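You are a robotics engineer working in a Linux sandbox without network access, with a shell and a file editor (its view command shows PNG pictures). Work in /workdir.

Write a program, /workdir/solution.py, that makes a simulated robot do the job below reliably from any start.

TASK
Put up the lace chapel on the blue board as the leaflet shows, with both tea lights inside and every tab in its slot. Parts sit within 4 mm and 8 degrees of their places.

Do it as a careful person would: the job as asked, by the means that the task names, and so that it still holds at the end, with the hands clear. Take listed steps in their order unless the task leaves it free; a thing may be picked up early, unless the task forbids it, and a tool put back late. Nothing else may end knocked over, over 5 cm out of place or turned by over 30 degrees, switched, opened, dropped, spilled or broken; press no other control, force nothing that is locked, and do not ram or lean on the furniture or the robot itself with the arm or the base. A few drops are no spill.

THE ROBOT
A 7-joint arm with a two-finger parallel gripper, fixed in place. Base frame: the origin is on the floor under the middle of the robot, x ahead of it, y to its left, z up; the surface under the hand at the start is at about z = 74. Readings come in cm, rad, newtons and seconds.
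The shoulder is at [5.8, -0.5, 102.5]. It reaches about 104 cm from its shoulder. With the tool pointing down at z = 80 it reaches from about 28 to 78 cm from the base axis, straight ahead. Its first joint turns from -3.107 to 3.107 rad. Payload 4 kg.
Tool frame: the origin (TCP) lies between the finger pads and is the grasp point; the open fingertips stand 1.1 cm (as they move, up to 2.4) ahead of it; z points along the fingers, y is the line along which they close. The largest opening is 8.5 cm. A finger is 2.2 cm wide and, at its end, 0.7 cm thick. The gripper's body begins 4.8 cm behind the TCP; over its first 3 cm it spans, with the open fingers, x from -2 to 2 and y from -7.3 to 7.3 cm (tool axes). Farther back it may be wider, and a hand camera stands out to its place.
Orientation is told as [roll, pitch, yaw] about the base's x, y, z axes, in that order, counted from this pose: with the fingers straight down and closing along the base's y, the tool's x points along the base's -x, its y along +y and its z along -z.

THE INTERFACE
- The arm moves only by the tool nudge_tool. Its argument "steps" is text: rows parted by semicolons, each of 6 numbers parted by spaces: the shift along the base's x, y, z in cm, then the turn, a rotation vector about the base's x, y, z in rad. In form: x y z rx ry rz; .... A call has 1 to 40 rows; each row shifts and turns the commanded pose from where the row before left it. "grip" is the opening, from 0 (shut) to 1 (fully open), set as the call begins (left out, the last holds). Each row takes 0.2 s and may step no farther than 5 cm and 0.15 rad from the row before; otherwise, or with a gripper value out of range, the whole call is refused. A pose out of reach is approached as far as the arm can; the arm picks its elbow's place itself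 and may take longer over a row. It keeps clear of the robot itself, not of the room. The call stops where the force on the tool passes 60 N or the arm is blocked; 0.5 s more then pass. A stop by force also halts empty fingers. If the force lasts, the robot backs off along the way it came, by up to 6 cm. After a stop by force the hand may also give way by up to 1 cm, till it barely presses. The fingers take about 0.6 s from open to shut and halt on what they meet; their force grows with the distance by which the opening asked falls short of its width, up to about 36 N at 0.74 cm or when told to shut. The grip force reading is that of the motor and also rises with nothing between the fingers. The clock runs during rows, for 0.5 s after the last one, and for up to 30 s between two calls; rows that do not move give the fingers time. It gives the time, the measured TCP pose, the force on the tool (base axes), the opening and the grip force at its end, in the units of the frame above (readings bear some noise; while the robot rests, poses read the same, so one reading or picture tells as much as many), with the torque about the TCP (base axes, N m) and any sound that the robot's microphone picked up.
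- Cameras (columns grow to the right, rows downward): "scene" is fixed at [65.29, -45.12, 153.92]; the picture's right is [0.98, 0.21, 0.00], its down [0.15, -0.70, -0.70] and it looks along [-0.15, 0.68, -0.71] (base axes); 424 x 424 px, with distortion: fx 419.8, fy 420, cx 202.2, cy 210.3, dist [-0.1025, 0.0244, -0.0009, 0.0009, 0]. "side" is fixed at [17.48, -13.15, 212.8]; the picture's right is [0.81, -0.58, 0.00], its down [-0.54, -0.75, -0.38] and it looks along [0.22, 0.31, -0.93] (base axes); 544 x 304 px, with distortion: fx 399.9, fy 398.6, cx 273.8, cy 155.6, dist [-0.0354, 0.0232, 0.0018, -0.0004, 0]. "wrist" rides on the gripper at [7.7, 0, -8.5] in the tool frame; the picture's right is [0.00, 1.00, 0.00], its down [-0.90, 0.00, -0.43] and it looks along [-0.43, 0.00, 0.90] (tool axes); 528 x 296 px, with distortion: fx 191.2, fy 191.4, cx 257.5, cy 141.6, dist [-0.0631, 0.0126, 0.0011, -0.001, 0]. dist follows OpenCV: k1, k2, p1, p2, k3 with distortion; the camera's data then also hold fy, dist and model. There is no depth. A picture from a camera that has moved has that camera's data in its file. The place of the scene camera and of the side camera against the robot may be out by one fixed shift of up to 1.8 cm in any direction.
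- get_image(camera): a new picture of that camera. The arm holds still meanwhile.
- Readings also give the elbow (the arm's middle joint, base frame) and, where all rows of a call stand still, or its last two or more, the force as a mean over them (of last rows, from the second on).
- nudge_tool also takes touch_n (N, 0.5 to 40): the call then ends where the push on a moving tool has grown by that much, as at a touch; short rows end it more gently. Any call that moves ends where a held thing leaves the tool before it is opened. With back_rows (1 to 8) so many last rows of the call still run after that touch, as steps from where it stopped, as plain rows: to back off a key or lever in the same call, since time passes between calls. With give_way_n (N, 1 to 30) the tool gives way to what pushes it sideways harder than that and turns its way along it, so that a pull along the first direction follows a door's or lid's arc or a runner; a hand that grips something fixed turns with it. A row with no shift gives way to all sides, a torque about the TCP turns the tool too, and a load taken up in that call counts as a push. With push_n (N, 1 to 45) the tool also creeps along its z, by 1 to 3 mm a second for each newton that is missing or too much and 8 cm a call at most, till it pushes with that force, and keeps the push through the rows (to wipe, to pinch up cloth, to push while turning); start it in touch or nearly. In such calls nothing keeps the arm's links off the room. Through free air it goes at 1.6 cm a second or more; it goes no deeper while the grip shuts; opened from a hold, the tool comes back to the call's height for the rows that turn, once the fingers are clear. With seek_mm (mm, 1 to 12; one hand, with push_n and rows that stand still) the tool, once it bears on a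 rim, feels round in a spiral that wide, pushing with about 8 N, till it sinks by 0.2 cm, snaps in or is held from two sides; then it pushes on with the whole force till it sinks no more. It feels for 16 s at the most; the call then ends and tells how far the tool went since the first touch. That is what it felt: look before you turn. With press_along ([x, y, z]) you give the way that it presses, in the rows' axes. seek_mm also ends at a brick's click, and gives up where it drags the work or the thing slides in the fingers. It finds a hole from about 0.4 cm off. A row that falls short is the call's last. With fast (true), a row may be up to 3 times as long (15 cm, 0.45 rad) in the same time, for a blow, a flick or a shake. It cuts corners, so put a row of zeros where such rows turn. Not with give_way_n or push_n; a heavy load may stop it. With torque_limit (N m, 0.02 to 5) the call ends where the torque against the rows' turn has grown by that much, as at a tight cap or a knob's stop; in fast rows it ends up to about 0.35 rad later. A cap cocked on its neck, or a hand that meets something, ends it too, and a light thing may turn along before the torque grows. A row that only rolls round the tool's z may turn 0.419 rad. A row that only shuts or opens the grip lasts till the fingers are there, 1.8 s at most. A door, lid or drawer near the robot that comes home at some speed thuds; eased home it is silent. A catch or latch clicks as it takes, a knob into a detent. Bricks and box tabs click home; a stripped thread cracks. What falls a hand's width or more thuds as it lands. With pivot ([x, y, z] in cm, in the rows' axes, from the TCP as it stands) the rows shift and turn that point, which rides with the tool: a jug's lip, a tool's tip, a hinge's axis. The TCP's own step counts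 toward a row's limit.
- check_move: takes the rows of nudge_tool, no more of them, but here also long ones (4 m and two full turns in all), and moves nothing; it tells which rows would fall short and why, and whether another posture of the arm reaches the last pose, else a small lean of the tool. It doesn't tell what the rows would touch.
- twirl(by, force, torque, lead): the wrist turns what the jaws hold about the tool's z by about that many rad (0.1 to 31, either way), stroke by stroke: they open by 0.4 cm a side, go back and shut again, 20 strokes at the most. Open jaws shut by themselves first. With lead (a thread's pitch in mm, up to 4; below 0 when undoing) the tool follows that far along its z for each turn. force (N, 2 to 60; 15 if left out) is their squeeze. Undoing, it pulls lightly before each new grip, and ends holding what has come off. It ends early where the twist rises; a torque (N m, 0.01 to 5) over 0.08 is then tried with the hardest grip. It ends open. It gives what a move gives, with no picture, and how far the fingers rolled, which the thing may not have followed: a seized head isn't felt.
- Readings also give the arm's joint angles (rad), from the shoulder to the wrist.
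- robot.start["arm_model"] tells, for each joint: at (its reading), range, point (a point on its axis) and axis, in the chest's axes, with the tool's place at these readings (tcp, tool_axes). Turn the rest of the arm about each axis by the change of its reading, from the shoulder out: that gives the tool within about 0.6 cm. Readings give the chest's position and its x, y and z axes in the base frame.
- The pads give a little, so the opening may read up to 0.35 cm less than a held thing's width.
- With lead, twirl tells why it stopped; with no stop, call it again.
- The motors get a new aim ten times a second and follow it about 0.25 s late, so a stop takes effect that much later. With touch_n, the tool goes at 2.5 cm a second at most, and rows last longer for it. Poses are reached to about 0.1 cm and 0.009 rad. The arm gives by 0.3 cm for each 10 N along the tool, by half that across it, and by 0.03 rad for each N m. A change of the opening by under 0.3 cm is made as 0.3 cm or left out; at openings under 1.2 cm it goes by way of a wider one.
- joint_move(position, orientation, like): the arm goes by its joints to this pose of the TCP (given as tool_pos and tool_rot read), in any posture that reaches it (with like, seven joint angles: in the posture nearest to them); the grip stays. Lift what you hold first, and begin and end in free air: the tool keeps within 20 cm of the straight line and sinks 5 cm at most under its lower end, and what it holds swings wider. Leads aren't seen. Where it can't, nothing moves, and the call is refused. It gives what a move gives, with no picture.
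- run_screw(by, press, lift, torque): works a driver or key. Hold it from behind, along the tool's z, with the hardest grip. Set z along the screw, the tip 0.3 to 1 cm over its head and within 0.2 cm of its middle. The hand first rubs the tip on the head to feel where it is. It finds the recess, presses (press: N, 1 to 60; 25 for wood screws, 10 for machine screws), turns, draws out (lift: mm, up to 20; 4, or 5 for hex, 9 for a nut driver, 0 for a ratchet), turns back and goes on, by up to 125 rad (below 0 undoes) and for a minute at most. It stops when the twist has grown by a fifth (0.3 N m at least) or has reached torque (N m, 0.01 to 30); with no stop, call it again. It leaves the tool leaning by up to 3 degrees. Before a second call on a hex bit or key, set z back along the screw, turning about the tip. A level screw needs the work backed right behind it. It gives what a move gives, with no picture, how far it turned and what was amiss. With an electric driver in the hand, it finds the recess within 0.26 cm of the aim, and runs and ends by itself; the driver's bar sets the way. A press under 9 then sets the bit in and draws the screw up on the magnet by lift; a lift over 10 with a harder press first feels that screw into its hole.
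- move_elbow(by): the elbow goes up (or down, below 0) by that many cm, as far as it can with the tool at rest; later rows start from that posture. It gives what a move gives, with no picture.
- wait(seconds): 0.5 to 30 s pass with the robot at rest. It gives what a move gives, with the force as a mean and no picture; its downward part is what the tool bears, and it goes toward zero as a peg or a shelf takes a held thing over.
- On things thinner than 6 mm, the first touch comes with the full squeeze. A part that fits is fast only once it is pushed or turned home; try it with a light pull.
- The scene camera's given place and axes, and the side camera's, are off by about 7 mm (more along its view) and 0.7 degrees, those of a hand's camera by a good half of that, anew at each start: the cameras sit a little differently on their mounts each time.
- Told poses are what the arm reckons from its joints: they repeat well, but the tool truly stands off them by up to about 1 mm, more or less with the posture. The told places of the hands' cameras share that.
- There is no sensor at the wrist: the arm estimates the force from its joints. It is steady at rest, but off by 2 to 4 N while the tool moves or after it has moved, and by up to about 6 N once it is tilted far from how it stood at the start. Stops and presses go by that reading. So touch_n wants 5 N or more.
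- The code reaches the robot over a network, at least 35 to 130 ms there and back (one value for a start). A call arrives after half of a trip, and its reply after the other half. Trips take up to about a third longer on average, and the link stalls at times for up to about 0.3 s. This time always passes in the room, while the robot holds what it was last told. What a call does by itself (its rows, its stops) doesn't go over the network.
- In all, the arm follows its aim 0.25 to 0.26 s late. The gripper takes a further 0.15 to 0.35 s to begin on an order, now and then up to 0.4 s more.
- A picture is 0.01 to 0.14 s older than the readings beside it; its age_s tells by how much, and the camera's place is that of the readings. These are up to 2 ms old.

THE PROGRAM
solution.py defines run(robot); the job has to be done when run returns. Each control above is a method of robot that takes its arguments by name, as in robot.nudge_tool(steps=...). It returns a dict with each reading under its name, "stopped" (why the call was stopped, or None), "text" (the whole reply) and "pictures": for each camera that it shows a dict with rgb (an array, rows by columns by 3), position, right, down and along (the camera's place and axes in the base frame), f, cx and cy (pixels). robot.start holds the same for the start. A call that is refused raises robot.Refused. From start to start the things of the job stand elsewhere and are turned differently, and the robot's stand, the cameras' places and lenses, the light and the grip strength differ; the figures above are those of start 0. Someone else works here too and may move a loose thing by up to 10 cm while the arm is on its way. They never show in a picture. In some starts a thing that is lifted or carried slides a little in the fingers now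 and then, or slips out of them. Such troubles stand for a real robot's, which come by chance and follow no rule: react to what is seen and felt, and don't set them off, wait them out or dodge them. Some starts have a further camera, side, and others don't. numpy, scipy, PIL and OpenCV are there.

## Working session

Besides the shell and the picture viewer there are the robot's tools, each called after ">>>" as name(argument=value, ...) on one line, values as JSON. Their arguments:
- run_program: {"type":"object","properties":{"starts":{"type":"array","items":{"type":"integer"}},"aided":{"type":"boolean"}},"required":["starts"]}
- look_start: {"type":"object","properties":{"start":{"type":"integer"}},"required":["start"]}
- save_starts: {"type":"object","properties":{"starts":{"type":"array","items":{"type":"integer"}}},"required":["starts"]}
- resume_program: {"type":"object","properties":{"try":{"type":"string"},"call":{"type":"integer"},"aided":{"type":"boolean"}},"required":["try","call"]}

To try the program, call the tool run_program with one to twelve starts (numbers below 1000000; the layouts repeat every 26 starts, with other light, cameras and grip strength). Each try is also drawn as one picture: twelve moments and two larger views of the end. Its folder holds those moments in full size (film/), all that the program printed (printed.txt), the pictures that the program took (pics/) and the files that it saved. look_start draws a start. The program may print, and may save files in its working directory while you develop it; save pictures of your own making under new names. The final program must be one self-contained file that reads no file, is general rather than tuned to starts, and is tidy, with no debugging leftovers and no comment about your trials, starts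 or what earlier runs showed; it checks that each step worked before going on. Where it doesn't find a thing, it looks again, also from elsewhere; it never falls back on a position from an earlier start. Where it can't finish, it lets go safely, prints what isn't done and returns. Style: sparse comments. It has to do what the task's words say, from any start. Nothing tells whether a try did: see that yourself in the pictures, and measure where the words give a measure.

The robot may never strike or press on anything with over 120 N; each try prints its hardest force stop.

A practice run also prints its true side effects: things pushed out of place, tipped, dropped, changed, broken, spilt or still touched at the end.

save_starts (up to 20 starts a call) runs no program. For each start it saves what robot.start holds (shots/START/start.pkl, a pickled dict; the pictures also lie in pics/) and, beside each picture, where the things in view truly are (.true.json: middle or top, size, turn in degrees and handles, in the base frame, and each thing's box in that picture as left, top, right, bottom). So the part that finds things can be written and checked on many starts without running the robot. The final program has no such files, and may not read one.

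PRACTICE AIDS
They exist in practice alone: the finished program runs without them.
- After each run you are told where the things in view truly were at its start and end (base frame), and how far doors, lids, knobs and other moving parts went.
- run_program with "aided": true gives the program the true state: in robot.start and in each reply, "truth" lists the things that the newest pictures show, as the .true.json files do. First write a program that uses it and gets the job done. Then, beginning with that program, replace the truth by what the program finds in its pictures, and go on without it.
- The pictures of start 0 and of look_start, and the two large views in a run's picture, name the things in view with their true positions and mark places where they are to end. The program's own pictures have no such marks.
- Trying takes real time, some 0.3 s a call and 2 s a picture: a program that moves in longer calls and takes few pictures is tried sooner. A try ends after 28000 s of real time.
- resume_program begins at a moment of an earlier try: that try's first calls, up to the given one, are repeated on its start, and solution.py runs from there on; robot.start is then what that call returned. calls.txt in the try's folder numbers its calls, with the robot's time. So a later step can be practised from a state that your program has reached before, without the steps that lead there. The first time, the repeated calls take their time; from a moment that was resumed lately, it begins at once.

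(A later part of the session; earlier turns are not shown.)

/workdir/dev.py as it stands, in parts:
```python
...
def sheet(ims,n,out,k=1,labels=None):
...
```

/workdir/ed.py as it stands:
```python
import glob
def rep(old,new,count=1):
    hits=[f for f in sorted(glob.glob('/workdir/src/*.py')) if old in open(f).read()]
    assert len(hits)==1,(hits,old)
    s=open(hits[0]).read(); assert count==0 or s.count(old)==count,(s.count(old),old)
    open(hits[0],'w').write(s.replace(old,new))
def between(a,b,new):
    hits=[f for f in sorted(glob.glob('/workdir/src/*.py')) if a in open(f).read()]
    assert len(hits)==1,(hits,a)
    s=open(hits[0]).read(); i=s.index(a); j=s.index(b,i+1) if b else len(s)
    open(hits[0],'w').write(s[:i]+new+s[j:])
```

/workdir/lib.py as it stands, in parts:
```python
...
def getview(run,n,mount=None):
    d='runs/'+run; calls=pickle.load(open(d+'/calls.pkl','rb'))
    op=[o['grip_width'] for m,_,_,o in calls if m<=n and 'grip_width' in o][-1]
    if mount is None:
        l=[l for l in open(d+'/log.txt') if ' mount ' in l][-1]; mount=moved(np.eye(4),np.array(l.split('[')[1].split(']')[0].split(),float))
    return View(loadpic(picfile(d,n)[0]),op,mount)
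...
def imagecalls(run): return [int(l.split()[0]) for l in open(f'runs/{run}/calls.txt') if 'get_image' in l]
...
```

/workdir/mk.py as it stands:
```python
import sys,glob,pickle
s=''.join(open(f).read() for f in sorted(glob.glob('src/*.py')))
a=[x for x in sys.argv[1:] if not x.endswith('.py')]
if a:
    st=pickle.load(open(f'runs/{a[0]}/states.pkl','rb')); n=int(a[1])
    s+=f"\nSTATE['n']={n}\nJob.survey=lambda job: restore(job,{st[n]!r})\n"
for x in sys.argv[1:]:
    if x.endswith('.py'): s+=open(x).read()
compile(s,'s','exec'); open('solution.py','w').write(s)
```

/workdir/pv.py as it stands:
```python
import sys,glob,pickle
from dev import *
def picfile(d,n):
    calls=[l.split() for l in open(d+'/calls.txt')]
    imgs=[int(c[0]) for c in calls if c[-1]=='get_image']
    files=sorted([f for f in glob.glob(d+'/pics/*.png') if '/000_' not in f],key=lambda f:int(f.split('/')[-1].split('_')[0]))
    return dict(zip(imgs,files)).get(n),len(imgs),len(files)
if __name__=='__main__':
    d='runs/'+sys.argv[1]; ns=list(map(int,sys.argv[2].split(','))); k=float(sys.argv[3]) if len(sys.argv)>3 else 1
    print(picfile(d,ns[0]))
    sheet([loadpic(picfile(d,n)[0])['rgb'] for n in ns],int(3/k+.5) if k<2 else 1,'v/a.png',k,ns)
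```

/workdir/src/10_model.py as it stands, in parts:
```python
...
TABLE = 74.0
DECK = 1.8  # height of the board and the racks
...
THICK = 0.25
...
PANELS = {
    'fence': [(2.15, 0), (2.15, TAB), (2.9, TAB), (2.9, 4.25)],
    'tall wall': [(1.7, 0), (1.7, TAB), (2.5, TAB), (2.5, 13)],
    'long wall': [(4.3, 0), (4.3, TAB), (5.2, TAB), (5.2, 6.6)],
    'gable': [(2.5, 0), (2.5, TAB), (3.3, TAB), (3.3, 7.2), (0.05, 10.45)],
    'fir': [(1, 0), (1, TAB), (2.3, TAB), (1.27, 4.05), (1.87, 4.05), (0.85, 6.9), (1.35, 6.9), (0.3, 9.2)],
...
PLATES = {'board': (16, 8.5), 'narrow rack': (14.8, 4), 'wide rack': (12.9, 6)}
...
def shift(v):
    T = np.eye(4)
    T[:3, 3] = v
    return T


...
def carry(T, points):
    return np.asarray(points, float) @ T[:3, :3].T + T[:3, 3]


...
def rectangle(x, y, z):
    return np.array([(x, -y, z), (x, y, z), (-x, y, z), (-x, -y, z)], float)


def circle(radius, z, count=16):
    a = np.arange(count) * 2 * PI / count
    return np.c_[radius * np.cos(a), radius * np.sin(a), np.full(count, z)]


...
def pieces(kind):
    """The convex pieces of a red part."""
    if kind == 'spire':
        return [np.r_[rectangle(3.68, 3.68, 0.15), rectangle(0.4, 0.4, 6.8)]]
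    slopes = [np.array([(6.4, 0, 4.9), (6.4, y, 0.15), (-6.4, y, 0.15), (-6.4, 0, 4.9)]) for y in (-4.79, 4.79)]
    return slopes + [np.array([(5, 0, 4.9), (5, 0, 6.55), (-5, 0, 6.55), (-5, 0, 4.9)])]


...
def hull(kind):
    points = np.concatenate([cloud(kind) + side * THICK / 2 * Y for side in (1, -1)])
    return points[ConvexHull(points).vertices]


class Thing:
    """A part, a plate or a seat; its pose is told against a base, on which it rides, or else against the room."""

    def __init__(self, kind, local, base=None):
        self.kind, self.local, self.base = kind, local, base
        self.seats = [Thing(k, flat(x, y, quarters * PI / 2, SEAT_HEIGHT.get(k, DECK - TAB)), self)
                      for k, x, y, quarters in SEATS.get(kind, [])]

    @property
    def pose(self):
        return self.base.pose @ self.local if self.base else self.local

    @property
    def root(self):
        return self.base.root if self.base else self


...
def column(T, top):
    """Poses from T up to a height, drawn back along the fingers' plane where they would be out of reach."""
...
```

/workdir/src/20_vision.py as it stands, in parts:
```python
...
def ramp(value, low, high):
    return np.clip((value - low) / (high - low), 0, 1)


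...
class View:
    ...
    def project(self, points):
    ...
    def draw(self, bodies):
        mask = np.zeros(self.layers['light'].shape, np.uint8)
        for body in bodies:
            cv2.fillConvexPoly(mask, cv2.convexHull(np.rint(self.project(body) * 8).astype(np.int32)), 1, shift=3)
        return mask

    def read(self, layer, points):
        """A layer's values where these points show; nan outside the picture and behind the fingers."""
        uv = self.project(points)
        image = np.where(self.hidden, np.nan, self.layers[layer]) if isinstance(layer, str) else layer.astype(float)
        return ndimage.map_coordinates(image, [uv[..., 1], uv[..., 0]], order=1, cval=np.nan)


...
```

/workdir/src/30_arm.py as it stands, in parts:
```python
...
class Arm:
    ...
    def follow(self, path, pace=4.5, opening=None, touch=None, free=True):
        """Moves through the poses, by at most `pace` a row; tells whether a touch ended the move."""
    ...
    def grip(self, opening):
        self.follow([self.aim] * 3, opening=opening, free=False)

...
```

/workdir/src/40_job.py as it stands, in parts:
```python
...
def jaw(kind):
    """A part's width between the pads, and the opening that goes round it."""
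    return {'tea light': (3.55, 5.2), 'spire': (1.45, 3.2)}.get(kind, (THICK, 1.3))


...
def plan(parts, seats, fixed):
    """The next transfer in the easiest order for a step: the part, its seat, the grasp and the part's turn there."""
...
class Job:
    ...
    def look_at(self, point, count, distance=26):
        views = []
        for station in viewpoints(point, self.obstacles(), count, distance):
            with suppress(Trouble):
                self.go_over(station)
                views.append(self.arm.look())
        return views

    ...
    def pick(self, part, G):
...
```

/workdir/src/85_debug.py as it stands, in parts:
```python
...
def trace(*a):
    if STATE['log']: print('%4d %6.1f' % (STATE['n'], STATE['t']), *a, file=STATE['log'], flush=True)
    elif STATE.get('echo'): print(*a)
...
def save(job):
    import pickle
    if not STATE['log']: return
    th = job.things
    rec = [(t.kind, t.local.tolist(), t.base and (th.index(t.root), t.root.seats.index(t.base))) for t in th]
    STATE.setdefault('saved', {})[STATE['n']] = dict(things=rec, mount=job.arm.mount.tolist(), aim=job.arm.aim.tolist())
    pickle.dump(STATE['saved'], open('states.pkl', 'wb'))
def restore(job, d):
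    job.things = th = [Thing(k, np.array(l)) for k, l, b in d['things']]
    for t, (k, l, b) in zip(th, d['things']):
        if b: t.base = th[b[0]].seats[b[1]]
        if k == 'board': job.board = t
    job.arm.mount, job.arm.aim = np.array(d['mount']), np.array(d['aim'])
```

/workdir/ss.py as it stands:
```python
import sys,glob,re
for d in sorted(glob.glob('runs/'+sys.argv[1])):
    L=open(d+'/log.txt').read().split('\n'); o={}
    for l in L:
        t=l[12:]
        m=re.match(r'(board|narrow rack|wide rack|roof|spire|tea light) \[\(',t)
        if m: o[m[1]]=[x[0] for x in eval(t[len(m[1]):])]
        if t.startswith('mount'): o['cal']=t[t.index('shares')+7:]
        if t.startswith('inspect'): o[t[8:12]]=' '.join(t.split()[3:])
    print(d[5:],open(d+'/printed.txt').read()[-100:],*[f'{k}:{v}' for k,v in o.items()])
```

View /workdir/v/a.png

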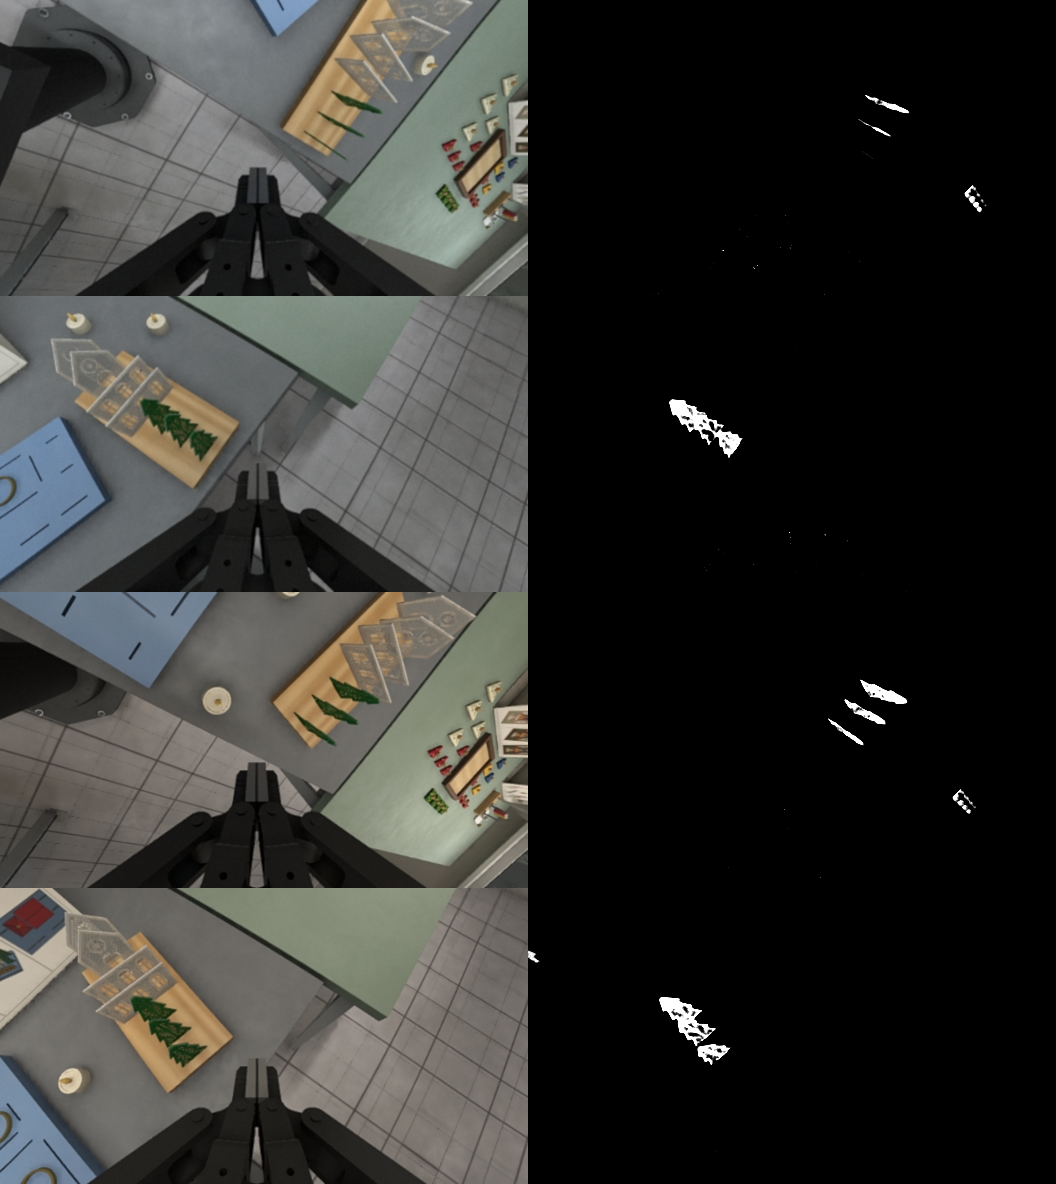

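```bash
cd /workdir && cat > x/drops.py <<'E'
def _build(job):
    arm=job.arm; rng=np.random.default_rng(int(abs(job.board.pose[0,3])*1000))
    for kind in ['tea light','gable','tall wall','fence','fir','roof','spire','long wall']:
        try:
            parts=[t for t in job.things if t.kind==kind]; seats=[s for s in job.board.seats if s.kind==kind]
            part,seat,G,twist=plan(parts,seats,[t for t in job.things if t not in parts])
            job.pick(part,G)
            h=rng.uniform(0.5,7) if kind=='tea light' else rng.uniform(5,14)
            arm.follow(column(arm.aim,arm.aim[2,3]+h))
            arm.follow([shift([*rng.normal(0,0.3,2),0])@arm.aim])
            T=arm.pose@job.hold
            arm.load_width=0; arm.grip(jaw(kind)[1]); job.held=None
            save(job); trace('DROP',repr((kind,T.round(3).tolist())))
            job.things.append(part); job.look_at(np.r_[T[:2,3],TABLE+3],8); job.things.remove(part)
            trace('END')
        except Trouble as t: trace('TROUBLE',t); job.held=None; arm.load_width=0
Job.build=_build
E
python3 mk.py x/drops.py
```

```text
(no output)
```

>>> run_program(starts=[10,11,12,14], aided=true)

```text
start 10: the program ran to its end; ended at 466 s after 284 calls; force stops 0; side effects: none; picture: runs/017_start10/film.png
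truly, at the start (base frame, cm): blue slotted board middle [46.4, -27.4, 75.1], turned -156.0 degrees; lace fence middle [30.1, -7.2, 76.8], turned -88.0 degrees; lace fence middle [33.9, -7.1, 76.8], turned -88.0 degrees; lace fence middle [37.7, -6.9, 76.8], turned -88.0 degrees; lace fence middle [41.5, -6.8, 76.8], turned -88.0 degrees; tall lace wall middle [45.5, -6.6, 81.1], turned -88.0 degrees; tall lace wall middle [49.3, -6.4, 81.1], turned -88.0 degrees; tall lace wall middle [53.1, -6.3, 81.1], turned -88.0 degrees; tall lace wall middle [56.9, -6.1, 81.1], turned -88.0 degrees; lace fir middle [39.1, -58.4, 79.2], turned -86.0 degrees; lace fir middle [42.9, -58.2, 79.2], turned -86.0 degrees; lace fir middle [46.7, -57.9, 79.2], turned -86.0 degrees; long lace wall middle [50.5, -57.6, 77.9], turned -86.0 degrees; long lace wall middle [54.3, -57.4, 77.9], turned -86.0 degrees; lace gable middle [58.1, -57.1, 79.9], turned -86.0 degrees; lace gable middle [61.9, -56.8, 79.9], turned -86.0 degrees
truly, at the end (base frame, cm): blue slotted board middle [46.4, -27.4, 75.1], turned -156.0 degrees; lace fence middle [30.1, -7.3, 76.8], turned -87.0 degrees; lace fence middle [33.9, -7.3, 77.4], turned -87.0 degrees; lace fence middle [37.7, -6.9, 76.8], turned -87.0 degrees; lace fence middle [41.5, -6.8, 76.8], turned -87.0 degrees; tall lace wall middle [47.4, -6.1, 82.0], turned -87.0 degrees; tall lace wall middle [49.3, -6.4, 81.1], turned -87.0 degrees; tall lace wall middle [53.0, -6.2, 81.1], turned -87.0 degrees; tall lace wall middle [56.8, -6.1, 81.1], turned -87.0 degrees; lace fir middle [38.9, -58.5, 79.2], turned -86.0 degrees; lace fir middle [40.3, -57.9, 80.1], turned -86.0 degrees; lace fir middle [46.6, -57.9, 79.2], turned -86.0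 degrees; long lace wall middle [50.3, -57.6, 77.9], turned -86.0 degrees; long lace wall middle [54.0, -57.5, 78.6], turned -86.0 degrees; lace gable middle [57.8, -57.1, 79.9], turned -86.0 degrees; lace gable middle [59.8, -56.4, 80.6], turned -86.0 degrees

start 11: the program ran to its end; ended at 405 s after 251 calls; force stops 0; side effects: none; picture: runs/017_start11/film.png
truly, at the start (base frame, cm): blue slotted board middle [63.2, 21.0, 75.1], turned 52.0 degrees; lace fence middle [37.4, 27.6, 76.8], turned -53.0 degrees; lace fence middle [40.4, 29.9, 76.8], turned -53.0 degrees; lace fence middle [43.5, 32.1, 76.8], turned -53.0 degrees; lace fence middle [46.5, 34.4, 76.8], turned -53.0 degrees; tall lace wall middle [49.7, 36.8, 81.1], turned -53.0 degrees; tall lace wall middle [52.7, 39.0, 81.1], turned -53.0 degrees; tall lace wall middle [55.8, 41.3, 81.1], turned -53.0 degrees; tall lace wall middle [58.8, 43.6, 81.1], turned -53.0 degrees; lace fir middle [66.1, -3.1, 79.2], turned -47.0 degrees; lace fir middle [68.9, -0.5, 79.2], turned -47.0 degrees; lace fir middle [71.7, 2.1, 79.2], turned -47.0 degrees; long lace wall middle [74.5, 4.7, 77.9], turned -47.0 degrees; long lace wall middle [77.3, 7.3, 77.9], turned -47.0 degrees; lace gable middle [80.1, 9.8, 79.9], turned -47.0 degrees; lace gable middle [82.8, 12.4, 79.9], turned -47.0 degrees
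truly, at the end (base frame, cm): blue slotted board middle [63.2, 21.0, 75.1], turned 52.0 degrees; lace fence middle [35.4, 25.8, 75.2], turned -53.0 degrees; lace fence middle [40.4, 29.9, 76.8], turned -53.0 degrees; lace fence middle [43.5, 32.1, 76.8], turned -53.0 degrees; lace fence middle [46.5, 34.4, 76.8], turned -53.0 degrees; tall lace wall middle [45.0, 33.4, 79.0], turned -53.0 degrees; tall lace wall middle [52.7, 39.0, 81.1], turned -53.0 degrees; tall lace wall middle [55.8, 41.3, 81.1], turned -53.0 degrees; tall lace wall middle [58.8, 43.6, 81.1], turned -53.0 degrees; lace fir middle [66.1, -3.1, 79.2], turned -47.0 degrees; lace fir middle [70.4, 1.1, 80.0], turned -47.0 degrees; lace fir middle [71.8, 2.2, 79.2], turned -47.0 degrees; long lace wall middle [74.5, 4.7, 77.9], turned -47.0 degrees; long lace wall middle [77.3, 7.3, 77.9], turned -47.0 degrees; lace gable middle [80.1, 9.8, 79.9], turned -47.0 degrees; lace gable middle [85.0, 15.8, 75.4], turned -47.0 degrees

start 12: the program ran to its end; ended at 458 s after 286 calls; force stops 0; side effects: none; picture: runs/017_start12/film.png
truly, at the start (base frame, cm): blue slotted board middle [57.8, 20.2, 75.1], turned -47.0 degrees; lace fence middle [32.1, 27.1, 76.8], turned -47.0 degrees; lace fence middle [34.9, 29.7, 76.8], turned -47.0 degrees; lace fence middle [37.7, 32.3, 76.8], turned -47.0 degrees; lace fence middle [40.4, 34.9, 76.8], turned -47.0 degrees; tall lace wall middle [43.3, 37.6, 81.1], turned -47.0 degrees; tall lace wall middle [46.1, 40.2, 81.1], turned -47.0 degrees; tall lace wall middle [48.9, 42.8, 81.1], turned -47.0 degrees; tall lace wall middle [51.6, 45.4, 81.1], turned -47.0 degrees; lace fir middle [64.1, -11.3, 79.2], turned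 -50.0 degrees; lace fir middle [67.0, -8.9, 79.2], turned -50.0 degrees; lace fir middle [69.9, -6.5, 79.2], turned -50.0 degrees; long lace wall middle [72.8, -4.0, 77.9], turned -50.0 degrees; long lace wall middle [75.7, -1.6, 77.9], turned -50.0 degrees; lace gable middle [78.7, 0.8, 79.9], turned -50.0 degrees; lace gable middle [81.6, 3.3, 79.9], turned -50.0 degrees
truly, at the end (base frame, cm): blue slotted board middle [57.8, 20.2, 75.1], turned -47.0 degrees; lace fence middle [32.5, 27.4, 77.9], turned -47.0 degrees; lace fence middle [34.9, 29.7, 76.8], turned -47.0 degrees; lace fence middle [37.6, 32.3, 76.8], turned -47.0 degrees; lace fence middle [40.4, 34.9, 76.8], turned -47.0 degrees; tall lace wall middle [45.0, 38.8, 82.0], turned -47.0 degrees; tall lace wall middle [46.1, 40.2, 81.1], turned -47.0 degrees; tall lace wall middle [48.8, 42.7, 81.1], turned -47.0 degrees; tall lace wall middle [51.6, 45.3, 81.1], turned -47.0 degrees; lace fir middle [63.9, -11.4, 79.2], turned -50.0 degrees; lace fir middle [66.9, -9.0, 79.2], turned -51.0 degrees; lace fir middle [69.8, -6.6, 79.2], turned -50.0 degrees; long lace wall middle [72.7, -4.1, 77.9], turned -50.0 degrees; long lace wall middle [75.6, -1.7, 77.9], turned -50.0 degrees; lace gable middle [78.4, 0.6, 79.9], turned -50.0 degrees; lace gable middle [80.2, 2.0, 80.5], turned -50.0 degrees

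start 14: the program ran to its end; ended at 493 s after 289 calls; force stops 0; side effects: none; picture: runs/017_start14/film.png
truly, at the start (base frame, cm): blue slotted board middle [47.7, -35.3, 75.1], turned 5.0 degrees; lace fence middle [32.9, -6.8, 76.8], turned -116.0 degrees; lace fence middle [36.3, -8.5, 76.8], turned -116.0 degrees; lace fence middle [39.7, -10.1, 76.8], turned -116.0 degrees; lace fence middle [43.2, -11.7, 76.8], turned -116.0 degrees; tall lace wall middle [46.7, -13.4, 81.1], turned -116.0 degrees; tall lace wall middle [50.1, -15.1, 81.1], turned -116.0 degrees; tall lace wall middle [53.6, -16.7, 81.1], turned -116.0 degrees; tall lace wall middle [57.0, -18.4, 81.1], turned -116.0 degrees; lace fir middle [37.5, -53.8, 79.2], turned -96.0 degrees; lace fir middle [41.3, -54.2, 79.2], turned -96.0 degrees; lace fir middle [45.0, -54.6, 79.2], turned -96.0 degrees; long lace wall middle [48.8, -55.0, 77.9], turned -96.0 degrees; long lace wall middle [52.6, -55.4, 77.9], turned -96.0 degrees; lace gable middle [56.4, -55.8, 79.9], turned -96.0 degrees; lace gable middle [60.2, -56.2, 79.9], turned -96.0 degrees
truly, at the end (base frame, cm): blue slotted board middle [47.7, -35.3, 75.1], turned 5.0 degrees; lace fence middle [32.9, -6.8, 76.8], turned -116.0 degrees; lace fence middle [36.3, -8.5, 76.8], turned -116.0 degrees; lace fence middle [41.4, -10.8, 76.7], turned -116.0 degrees; lace fence middle [43.2, -11.8, 76.8], turned -116.0 degrees; tall lace wall middle [46.3, -13.4, 82.3], turned -116.0 degrees; tall lace wall middle [50.2, -15.1, 81.1], turned -116.0 degrees; tall lace wall middle [53.5, -16.7, 81.1], turned -116.0 degrees; tall lace wall middle [56.9, -18.3, 81.1], turned -116.0 degrees; lace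 fir middle [37.5, -53.8, 79.2], turned -96.0 degrees; lace fir middle [44.6, -47.8, 75.9], turned 7.0 degrees; lace fir middle [45.0, -54.7, 79.2], turned -97.0 degrees; long lace wall middle [48.8, -55.0, 77.9], turned -96.0 degrees; long lace wall middle [52.6, -55.5, 77.9], turned -96.0 degrees; lace gable middle [56.3, -55.9, 79.9], turned -96.0 degrees; lace gable middle [65.5, -56.2, 75.2], turned -96.0 degrees
```

```bash
cd /workdir; rm -f v/a.png; cat > dd.py <<'E'
from lib import *
class Case: pass
def cases(pat):
    out=[]
    for d in sorted(glob.glob('runs/'+pat)):
        L=open(d+'/log.txt').read().split('\n'); st=pickle.load(open(d+'/states.pkl','rb')); ic=imagecalls(d[5:]); c=None
        for l in L:
            if l[12:16]=='DROP':
                c=Case(); c.run=d[5:]; c.n=int(l[:4]); c.kind,T=eval(l[17:]); c.T=np.array(T); c.state=st[c.n]
            if l[12:15]=='END' and c: c.ns=[n for n in ic if c.n<n<=int(l[:4])]; out.append(c); c=None
    return out
def load(c):
    j=Job.__new__(Job); j.arm=Arm.__new__(Arm); j.held=None; restore(j,c.state); c.job=j; c.views=[getview(c.run,n,j.arm.mount) for n in c.ns]; return c
def crop(v,p,half=60,k=1.5,im=None):
    im=v.lens['rgb'] if im is None else im
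    q=np.clip(np.rint(v.project(np.array(p,float))).astype(int),0,[527,295]); im=np.pad(im,((half,)*2,(half,)*2)+((0,0),)*(im.ndim-2))
    return cv2.resize(im[q[1]:q[1]+2*half,q[0]:q[0]+2*half],None,fx=k,fy=k,interpolation=cv2.INTER_CUBIC)
if __name__=='__main__':
    ims=[];lab=[]
    for i,c in enumerate(cases(sys.argv[1])):
        load(c); print(i,c.run,c.kind,c.T[:3,3],len(c.ns)); ims.append(crop(c.views[2],np.r_[c.T[:2,3],78],65,1.6)); lab.append(i)
    sheet(ims,6,'v/a.png',1,lab)
E
python3 dd.py '017*'; grep TROUBLE runs/017*/log.txt; python3 ss.py '017*'
```

```text
0 017_start10 tea light [ 29.258 -57.155  81.91 ] 8
1 017_start10 gable [ 62.018 -56.093  84.41 ] 8
2 017_start10 tall wall [45.341 -6.219 88.97 ] 8
3 017_start10 fence [33.873 -6.436 84.1  ] 8
4 017_start10 fir [ 41.991 -57.727  84.92 ] 8
5 017_start10 roof [53.564  8.151 84.85 ] 8
6 017_start10 spire [36.283 14.972 86.11 ] 8
7 017_start10 long wall [ 54.09  -56.899  82.416] 8
8 017_start11 tea light [87.002 -8.565 79.221] 8
9 017_start11 gable [80.77  11.962 90.968] 8
10 017_start11 tall wall [49.231 36.601 86.04 ] 8
11 017_start11 fence [37.402 27.287 85.46 ] 8
12 017_start11 fir [69.108 -0.118 89.13 ] 8
13 017_start11 roof [37.79  45.252 88.61 ] 8
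14 017_start11 spire [16.775 44.628 87.82 ] 8
15 017_start12 tea light [42.8   14.274 81.23 ] 8
16 017_start12 gable [82.123  3.559 86.18 ] 8
17 017_start12 tall wall [43.544 37.455 82.24 ] 8
18 017_start12 fence [32.447 27.424 86.29 ] 8
19 017_start12 fir [66.773 -8.9   84.71 ] 8
20 017_start12 roof [36.742 58.548 81.68 ] 8
21 017_start12 spire [22.702 36.467 84.38 ] 8
22 017_start12 long wall [75.775 -1.832 87.85 ] 8
23 017_start14 tea light [ 29.905 -63.052  82.36 ] 8
24 017_start14 gable [ 59.732 -55.516  90.129] 8
25 017_start14 tall wall [ 46.306 -13.418  89.8  ] 8
26 017_start14 fence [ 40.252 -10.127  87.77 ] 8
27 017_start14 fir [ 41.381 -54.658  83.39 ] 8
28 017_start14 roof [52.6   9.1  84.89] 8
29 017_start14 spire [37.417 14.753 88.14 ] 8
30 017_start14 long wall [ 52.53  -55.498  87.21 ] 8
runs/017_start11/log.txt: 248  404.4 TROUBLE a pose was out of reach
017_start10  board:[0.95, 0.73] narrow rack:[0.87, 0.73] wide rack:[0.87, 0.72] roof:[0.68, 0.54] spire:[0.9] tea light:[0.91, 0.91] cal:[0.07, 0.8] 8 narr:0.97 [-0.32 0.35 1.43] [43.37 -6.57 2.61] [275. 25. 0.46] wide:0.93 [0.02 0.33 0.91] [ 50.52 -57.49 4.22] [303. 60. 0.55]
017_start11  board:[1.0, 0.74] narrow rack:[0.96, 0.69] wide rack:[0.87, 0.62] roof:[0.83, 0.58] spire:[0.86, 0.49] tea light:[0.96, 0.91, 0.65] cal:[0.84, 0.06] 8 narr:1.01 [ 0. 0. -0.52] [48.03 35.63 36.66] [291. 35. 0.54] wide:0.98 [-0.47 -0.02 -1.14] [74.49 4.74 42.92] [291. 67. 0.63]
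017_start12  board:[0.9, 0.64] narrow rack:[1.01, 0.75] wide rack:[0.84, 0.64] roof:[0.79, 0.58] spire:[0.89] tea light:[1.0, 0.94, 0.68] cal:[0.07, 0.82] 8 narr:0.99 [ 0. -0. -0.46] [41.84 36.15 42.88] [298. 39. 0.6] wide:0.99 [-0.26 0.21 -0.81] [72.79 -4.07 39.78] [279. 62. 0.61]
017_start14  board:[0.93, 0.74] narrow rack:[1.04, 0.8] wide rack:[0.83, 0.66] roof:[0.7, 0.54] spire:[0.88] tea light:[0.9, 0.9, 0.66] cal:[0.85, 0.07] 8 narr:0.86 [ 0. -0. -0.38] [ 44.92 -12.56 -25.66] [279. 40. 0.61] wide:0.91 [ 0.03 -0.33 178.8 ] [ 48.9 -55.02 -5.9 ] [285. 58. 0.6]
```

View /workdir/v/a.png

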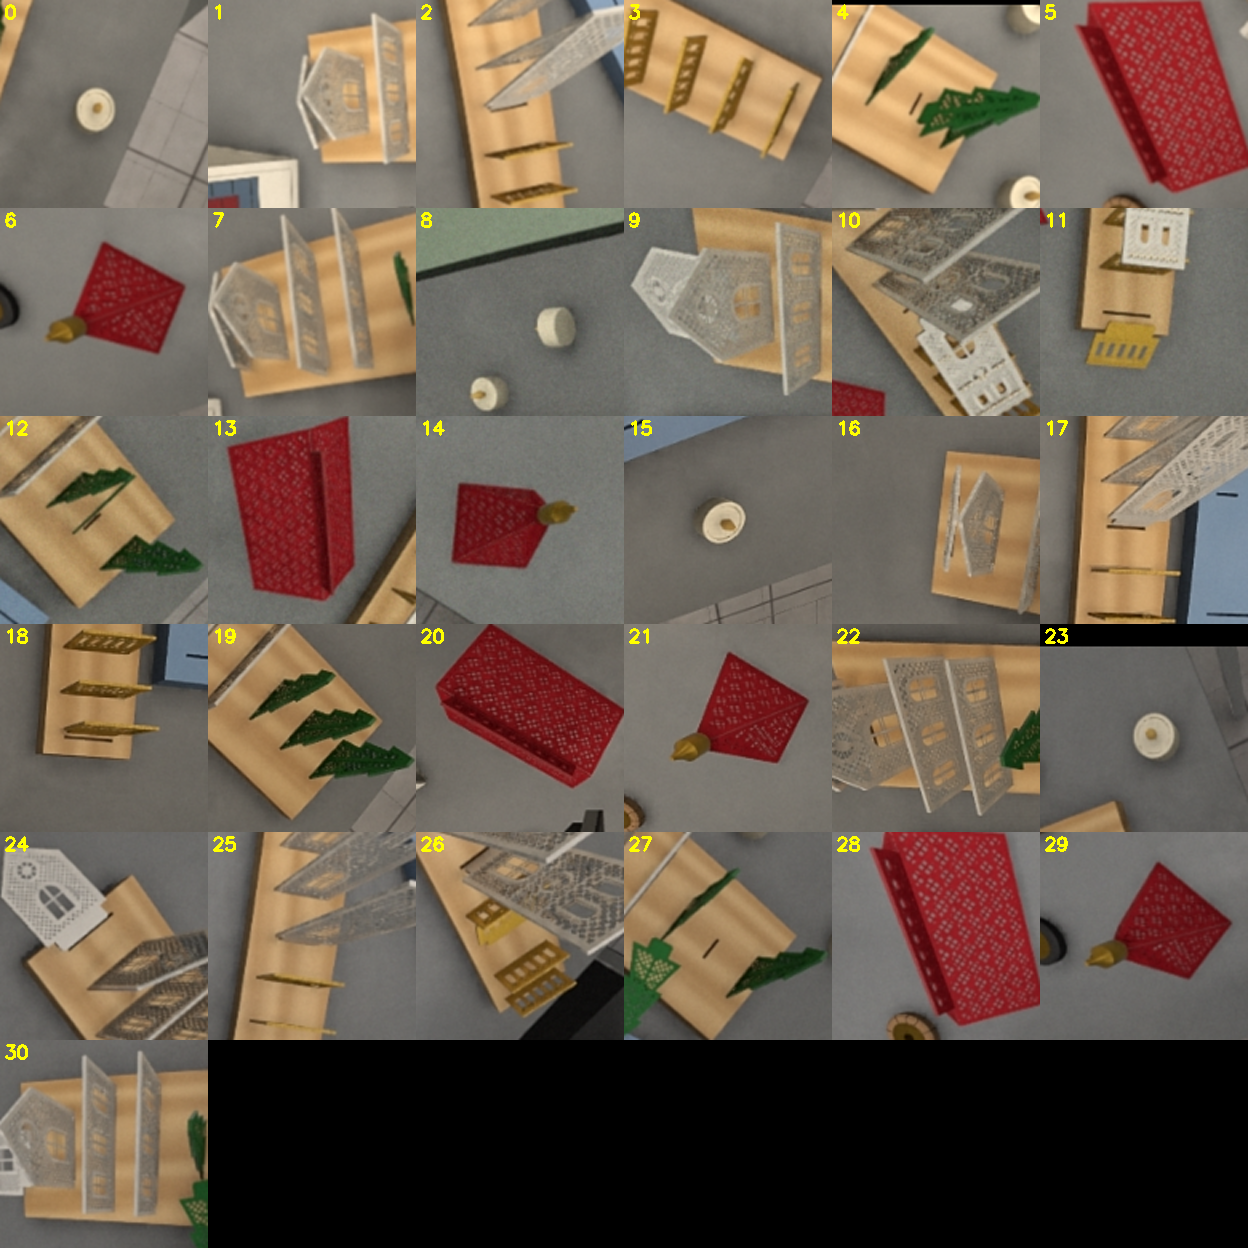

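```bash
cd /workdir && rm -f v/a.png; python3 - <<'E'
from ed import *
rep('''    """The convex pieces of a red part."""
''','''    """The convex pieces of a thing."""
    if kind in PANELS:
        return [np.r_[rectangle(x0, THICK / 2, z0), rectangle(x1, THICK / 2, z1)]
                for (x0, z0), (x1, z1) in zip(PANELS[kind], PANELS[kind][1:]) if z1 > z0]
    if kind in PLATES:
        return [np.r_[rectangle(*PLATES[kind], 0), rectangle(*PLATES[kind], DECK)]]
    if kind == 'leaflet':
        return [hull(kind)]
    if kind == 'tea light':
        return [np.r_[circle(1.8, 0), circle(1.8, 1.8)]]
''')
rep('''    @property
    def root(self):''','''    @property
    def bodies(self):
        return [carry(self.pose, piece) for piece in pieces(self.kind)]

    @property
    def root(self):''')
E
cat > t5.py <<'E'
from dd import *
def white(view,things):
    r,b,light=[view.layers[k] for k in('r','b','light')]
    warm=cv2.blur((r-b)/(3*light+.1),(2,2))
    s=cv2.GaussianBlur(light,(0,0),.7)
    rough=cv2.GaussianBlur(abs(s-cv2.medianBlur(s,5)),(0,0),1.3)/np.sqrt(s+.1)
    base=np.median(rough[~view.fingers])
    tex=ramp(rough,1.8*base,3*base)
    plates=view.draw([b for t in things if t.kind in PLATES for b in t.bodies])
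    inner=cv2.erode(view.draw([carry(t.pose,rectangle(*PLATES[t.kind],DECK)) for t in things if t.kind in PLATES]),np.ones((3,3)))
    plain=ramp(warm,.13,.09)*ramp(warm,-.09,-.05)*ramp(light,.45,.65)
    return plain*np.maximum.reduce([tex,view.layers['pale'],inner]),tex,warm
C=cases('017*'); ims=[]
for i,k in ((2,1),(10,2),(16,4),(25,2),(8,3)):
    c=load(C[i]); v=c.views[k]; p=np.r_[c.T[:2,3],79]
    w,tex,warm=white(v,c.job.things)
    ims+=[crop(v,p,80,1.7,im) for im in (None,w*255,tex*255,np.clip(warm*600+128,0,255))]
sheet(ims,4,'v/a.png')
E
python3 t5.py
```

```text
(no output)
```

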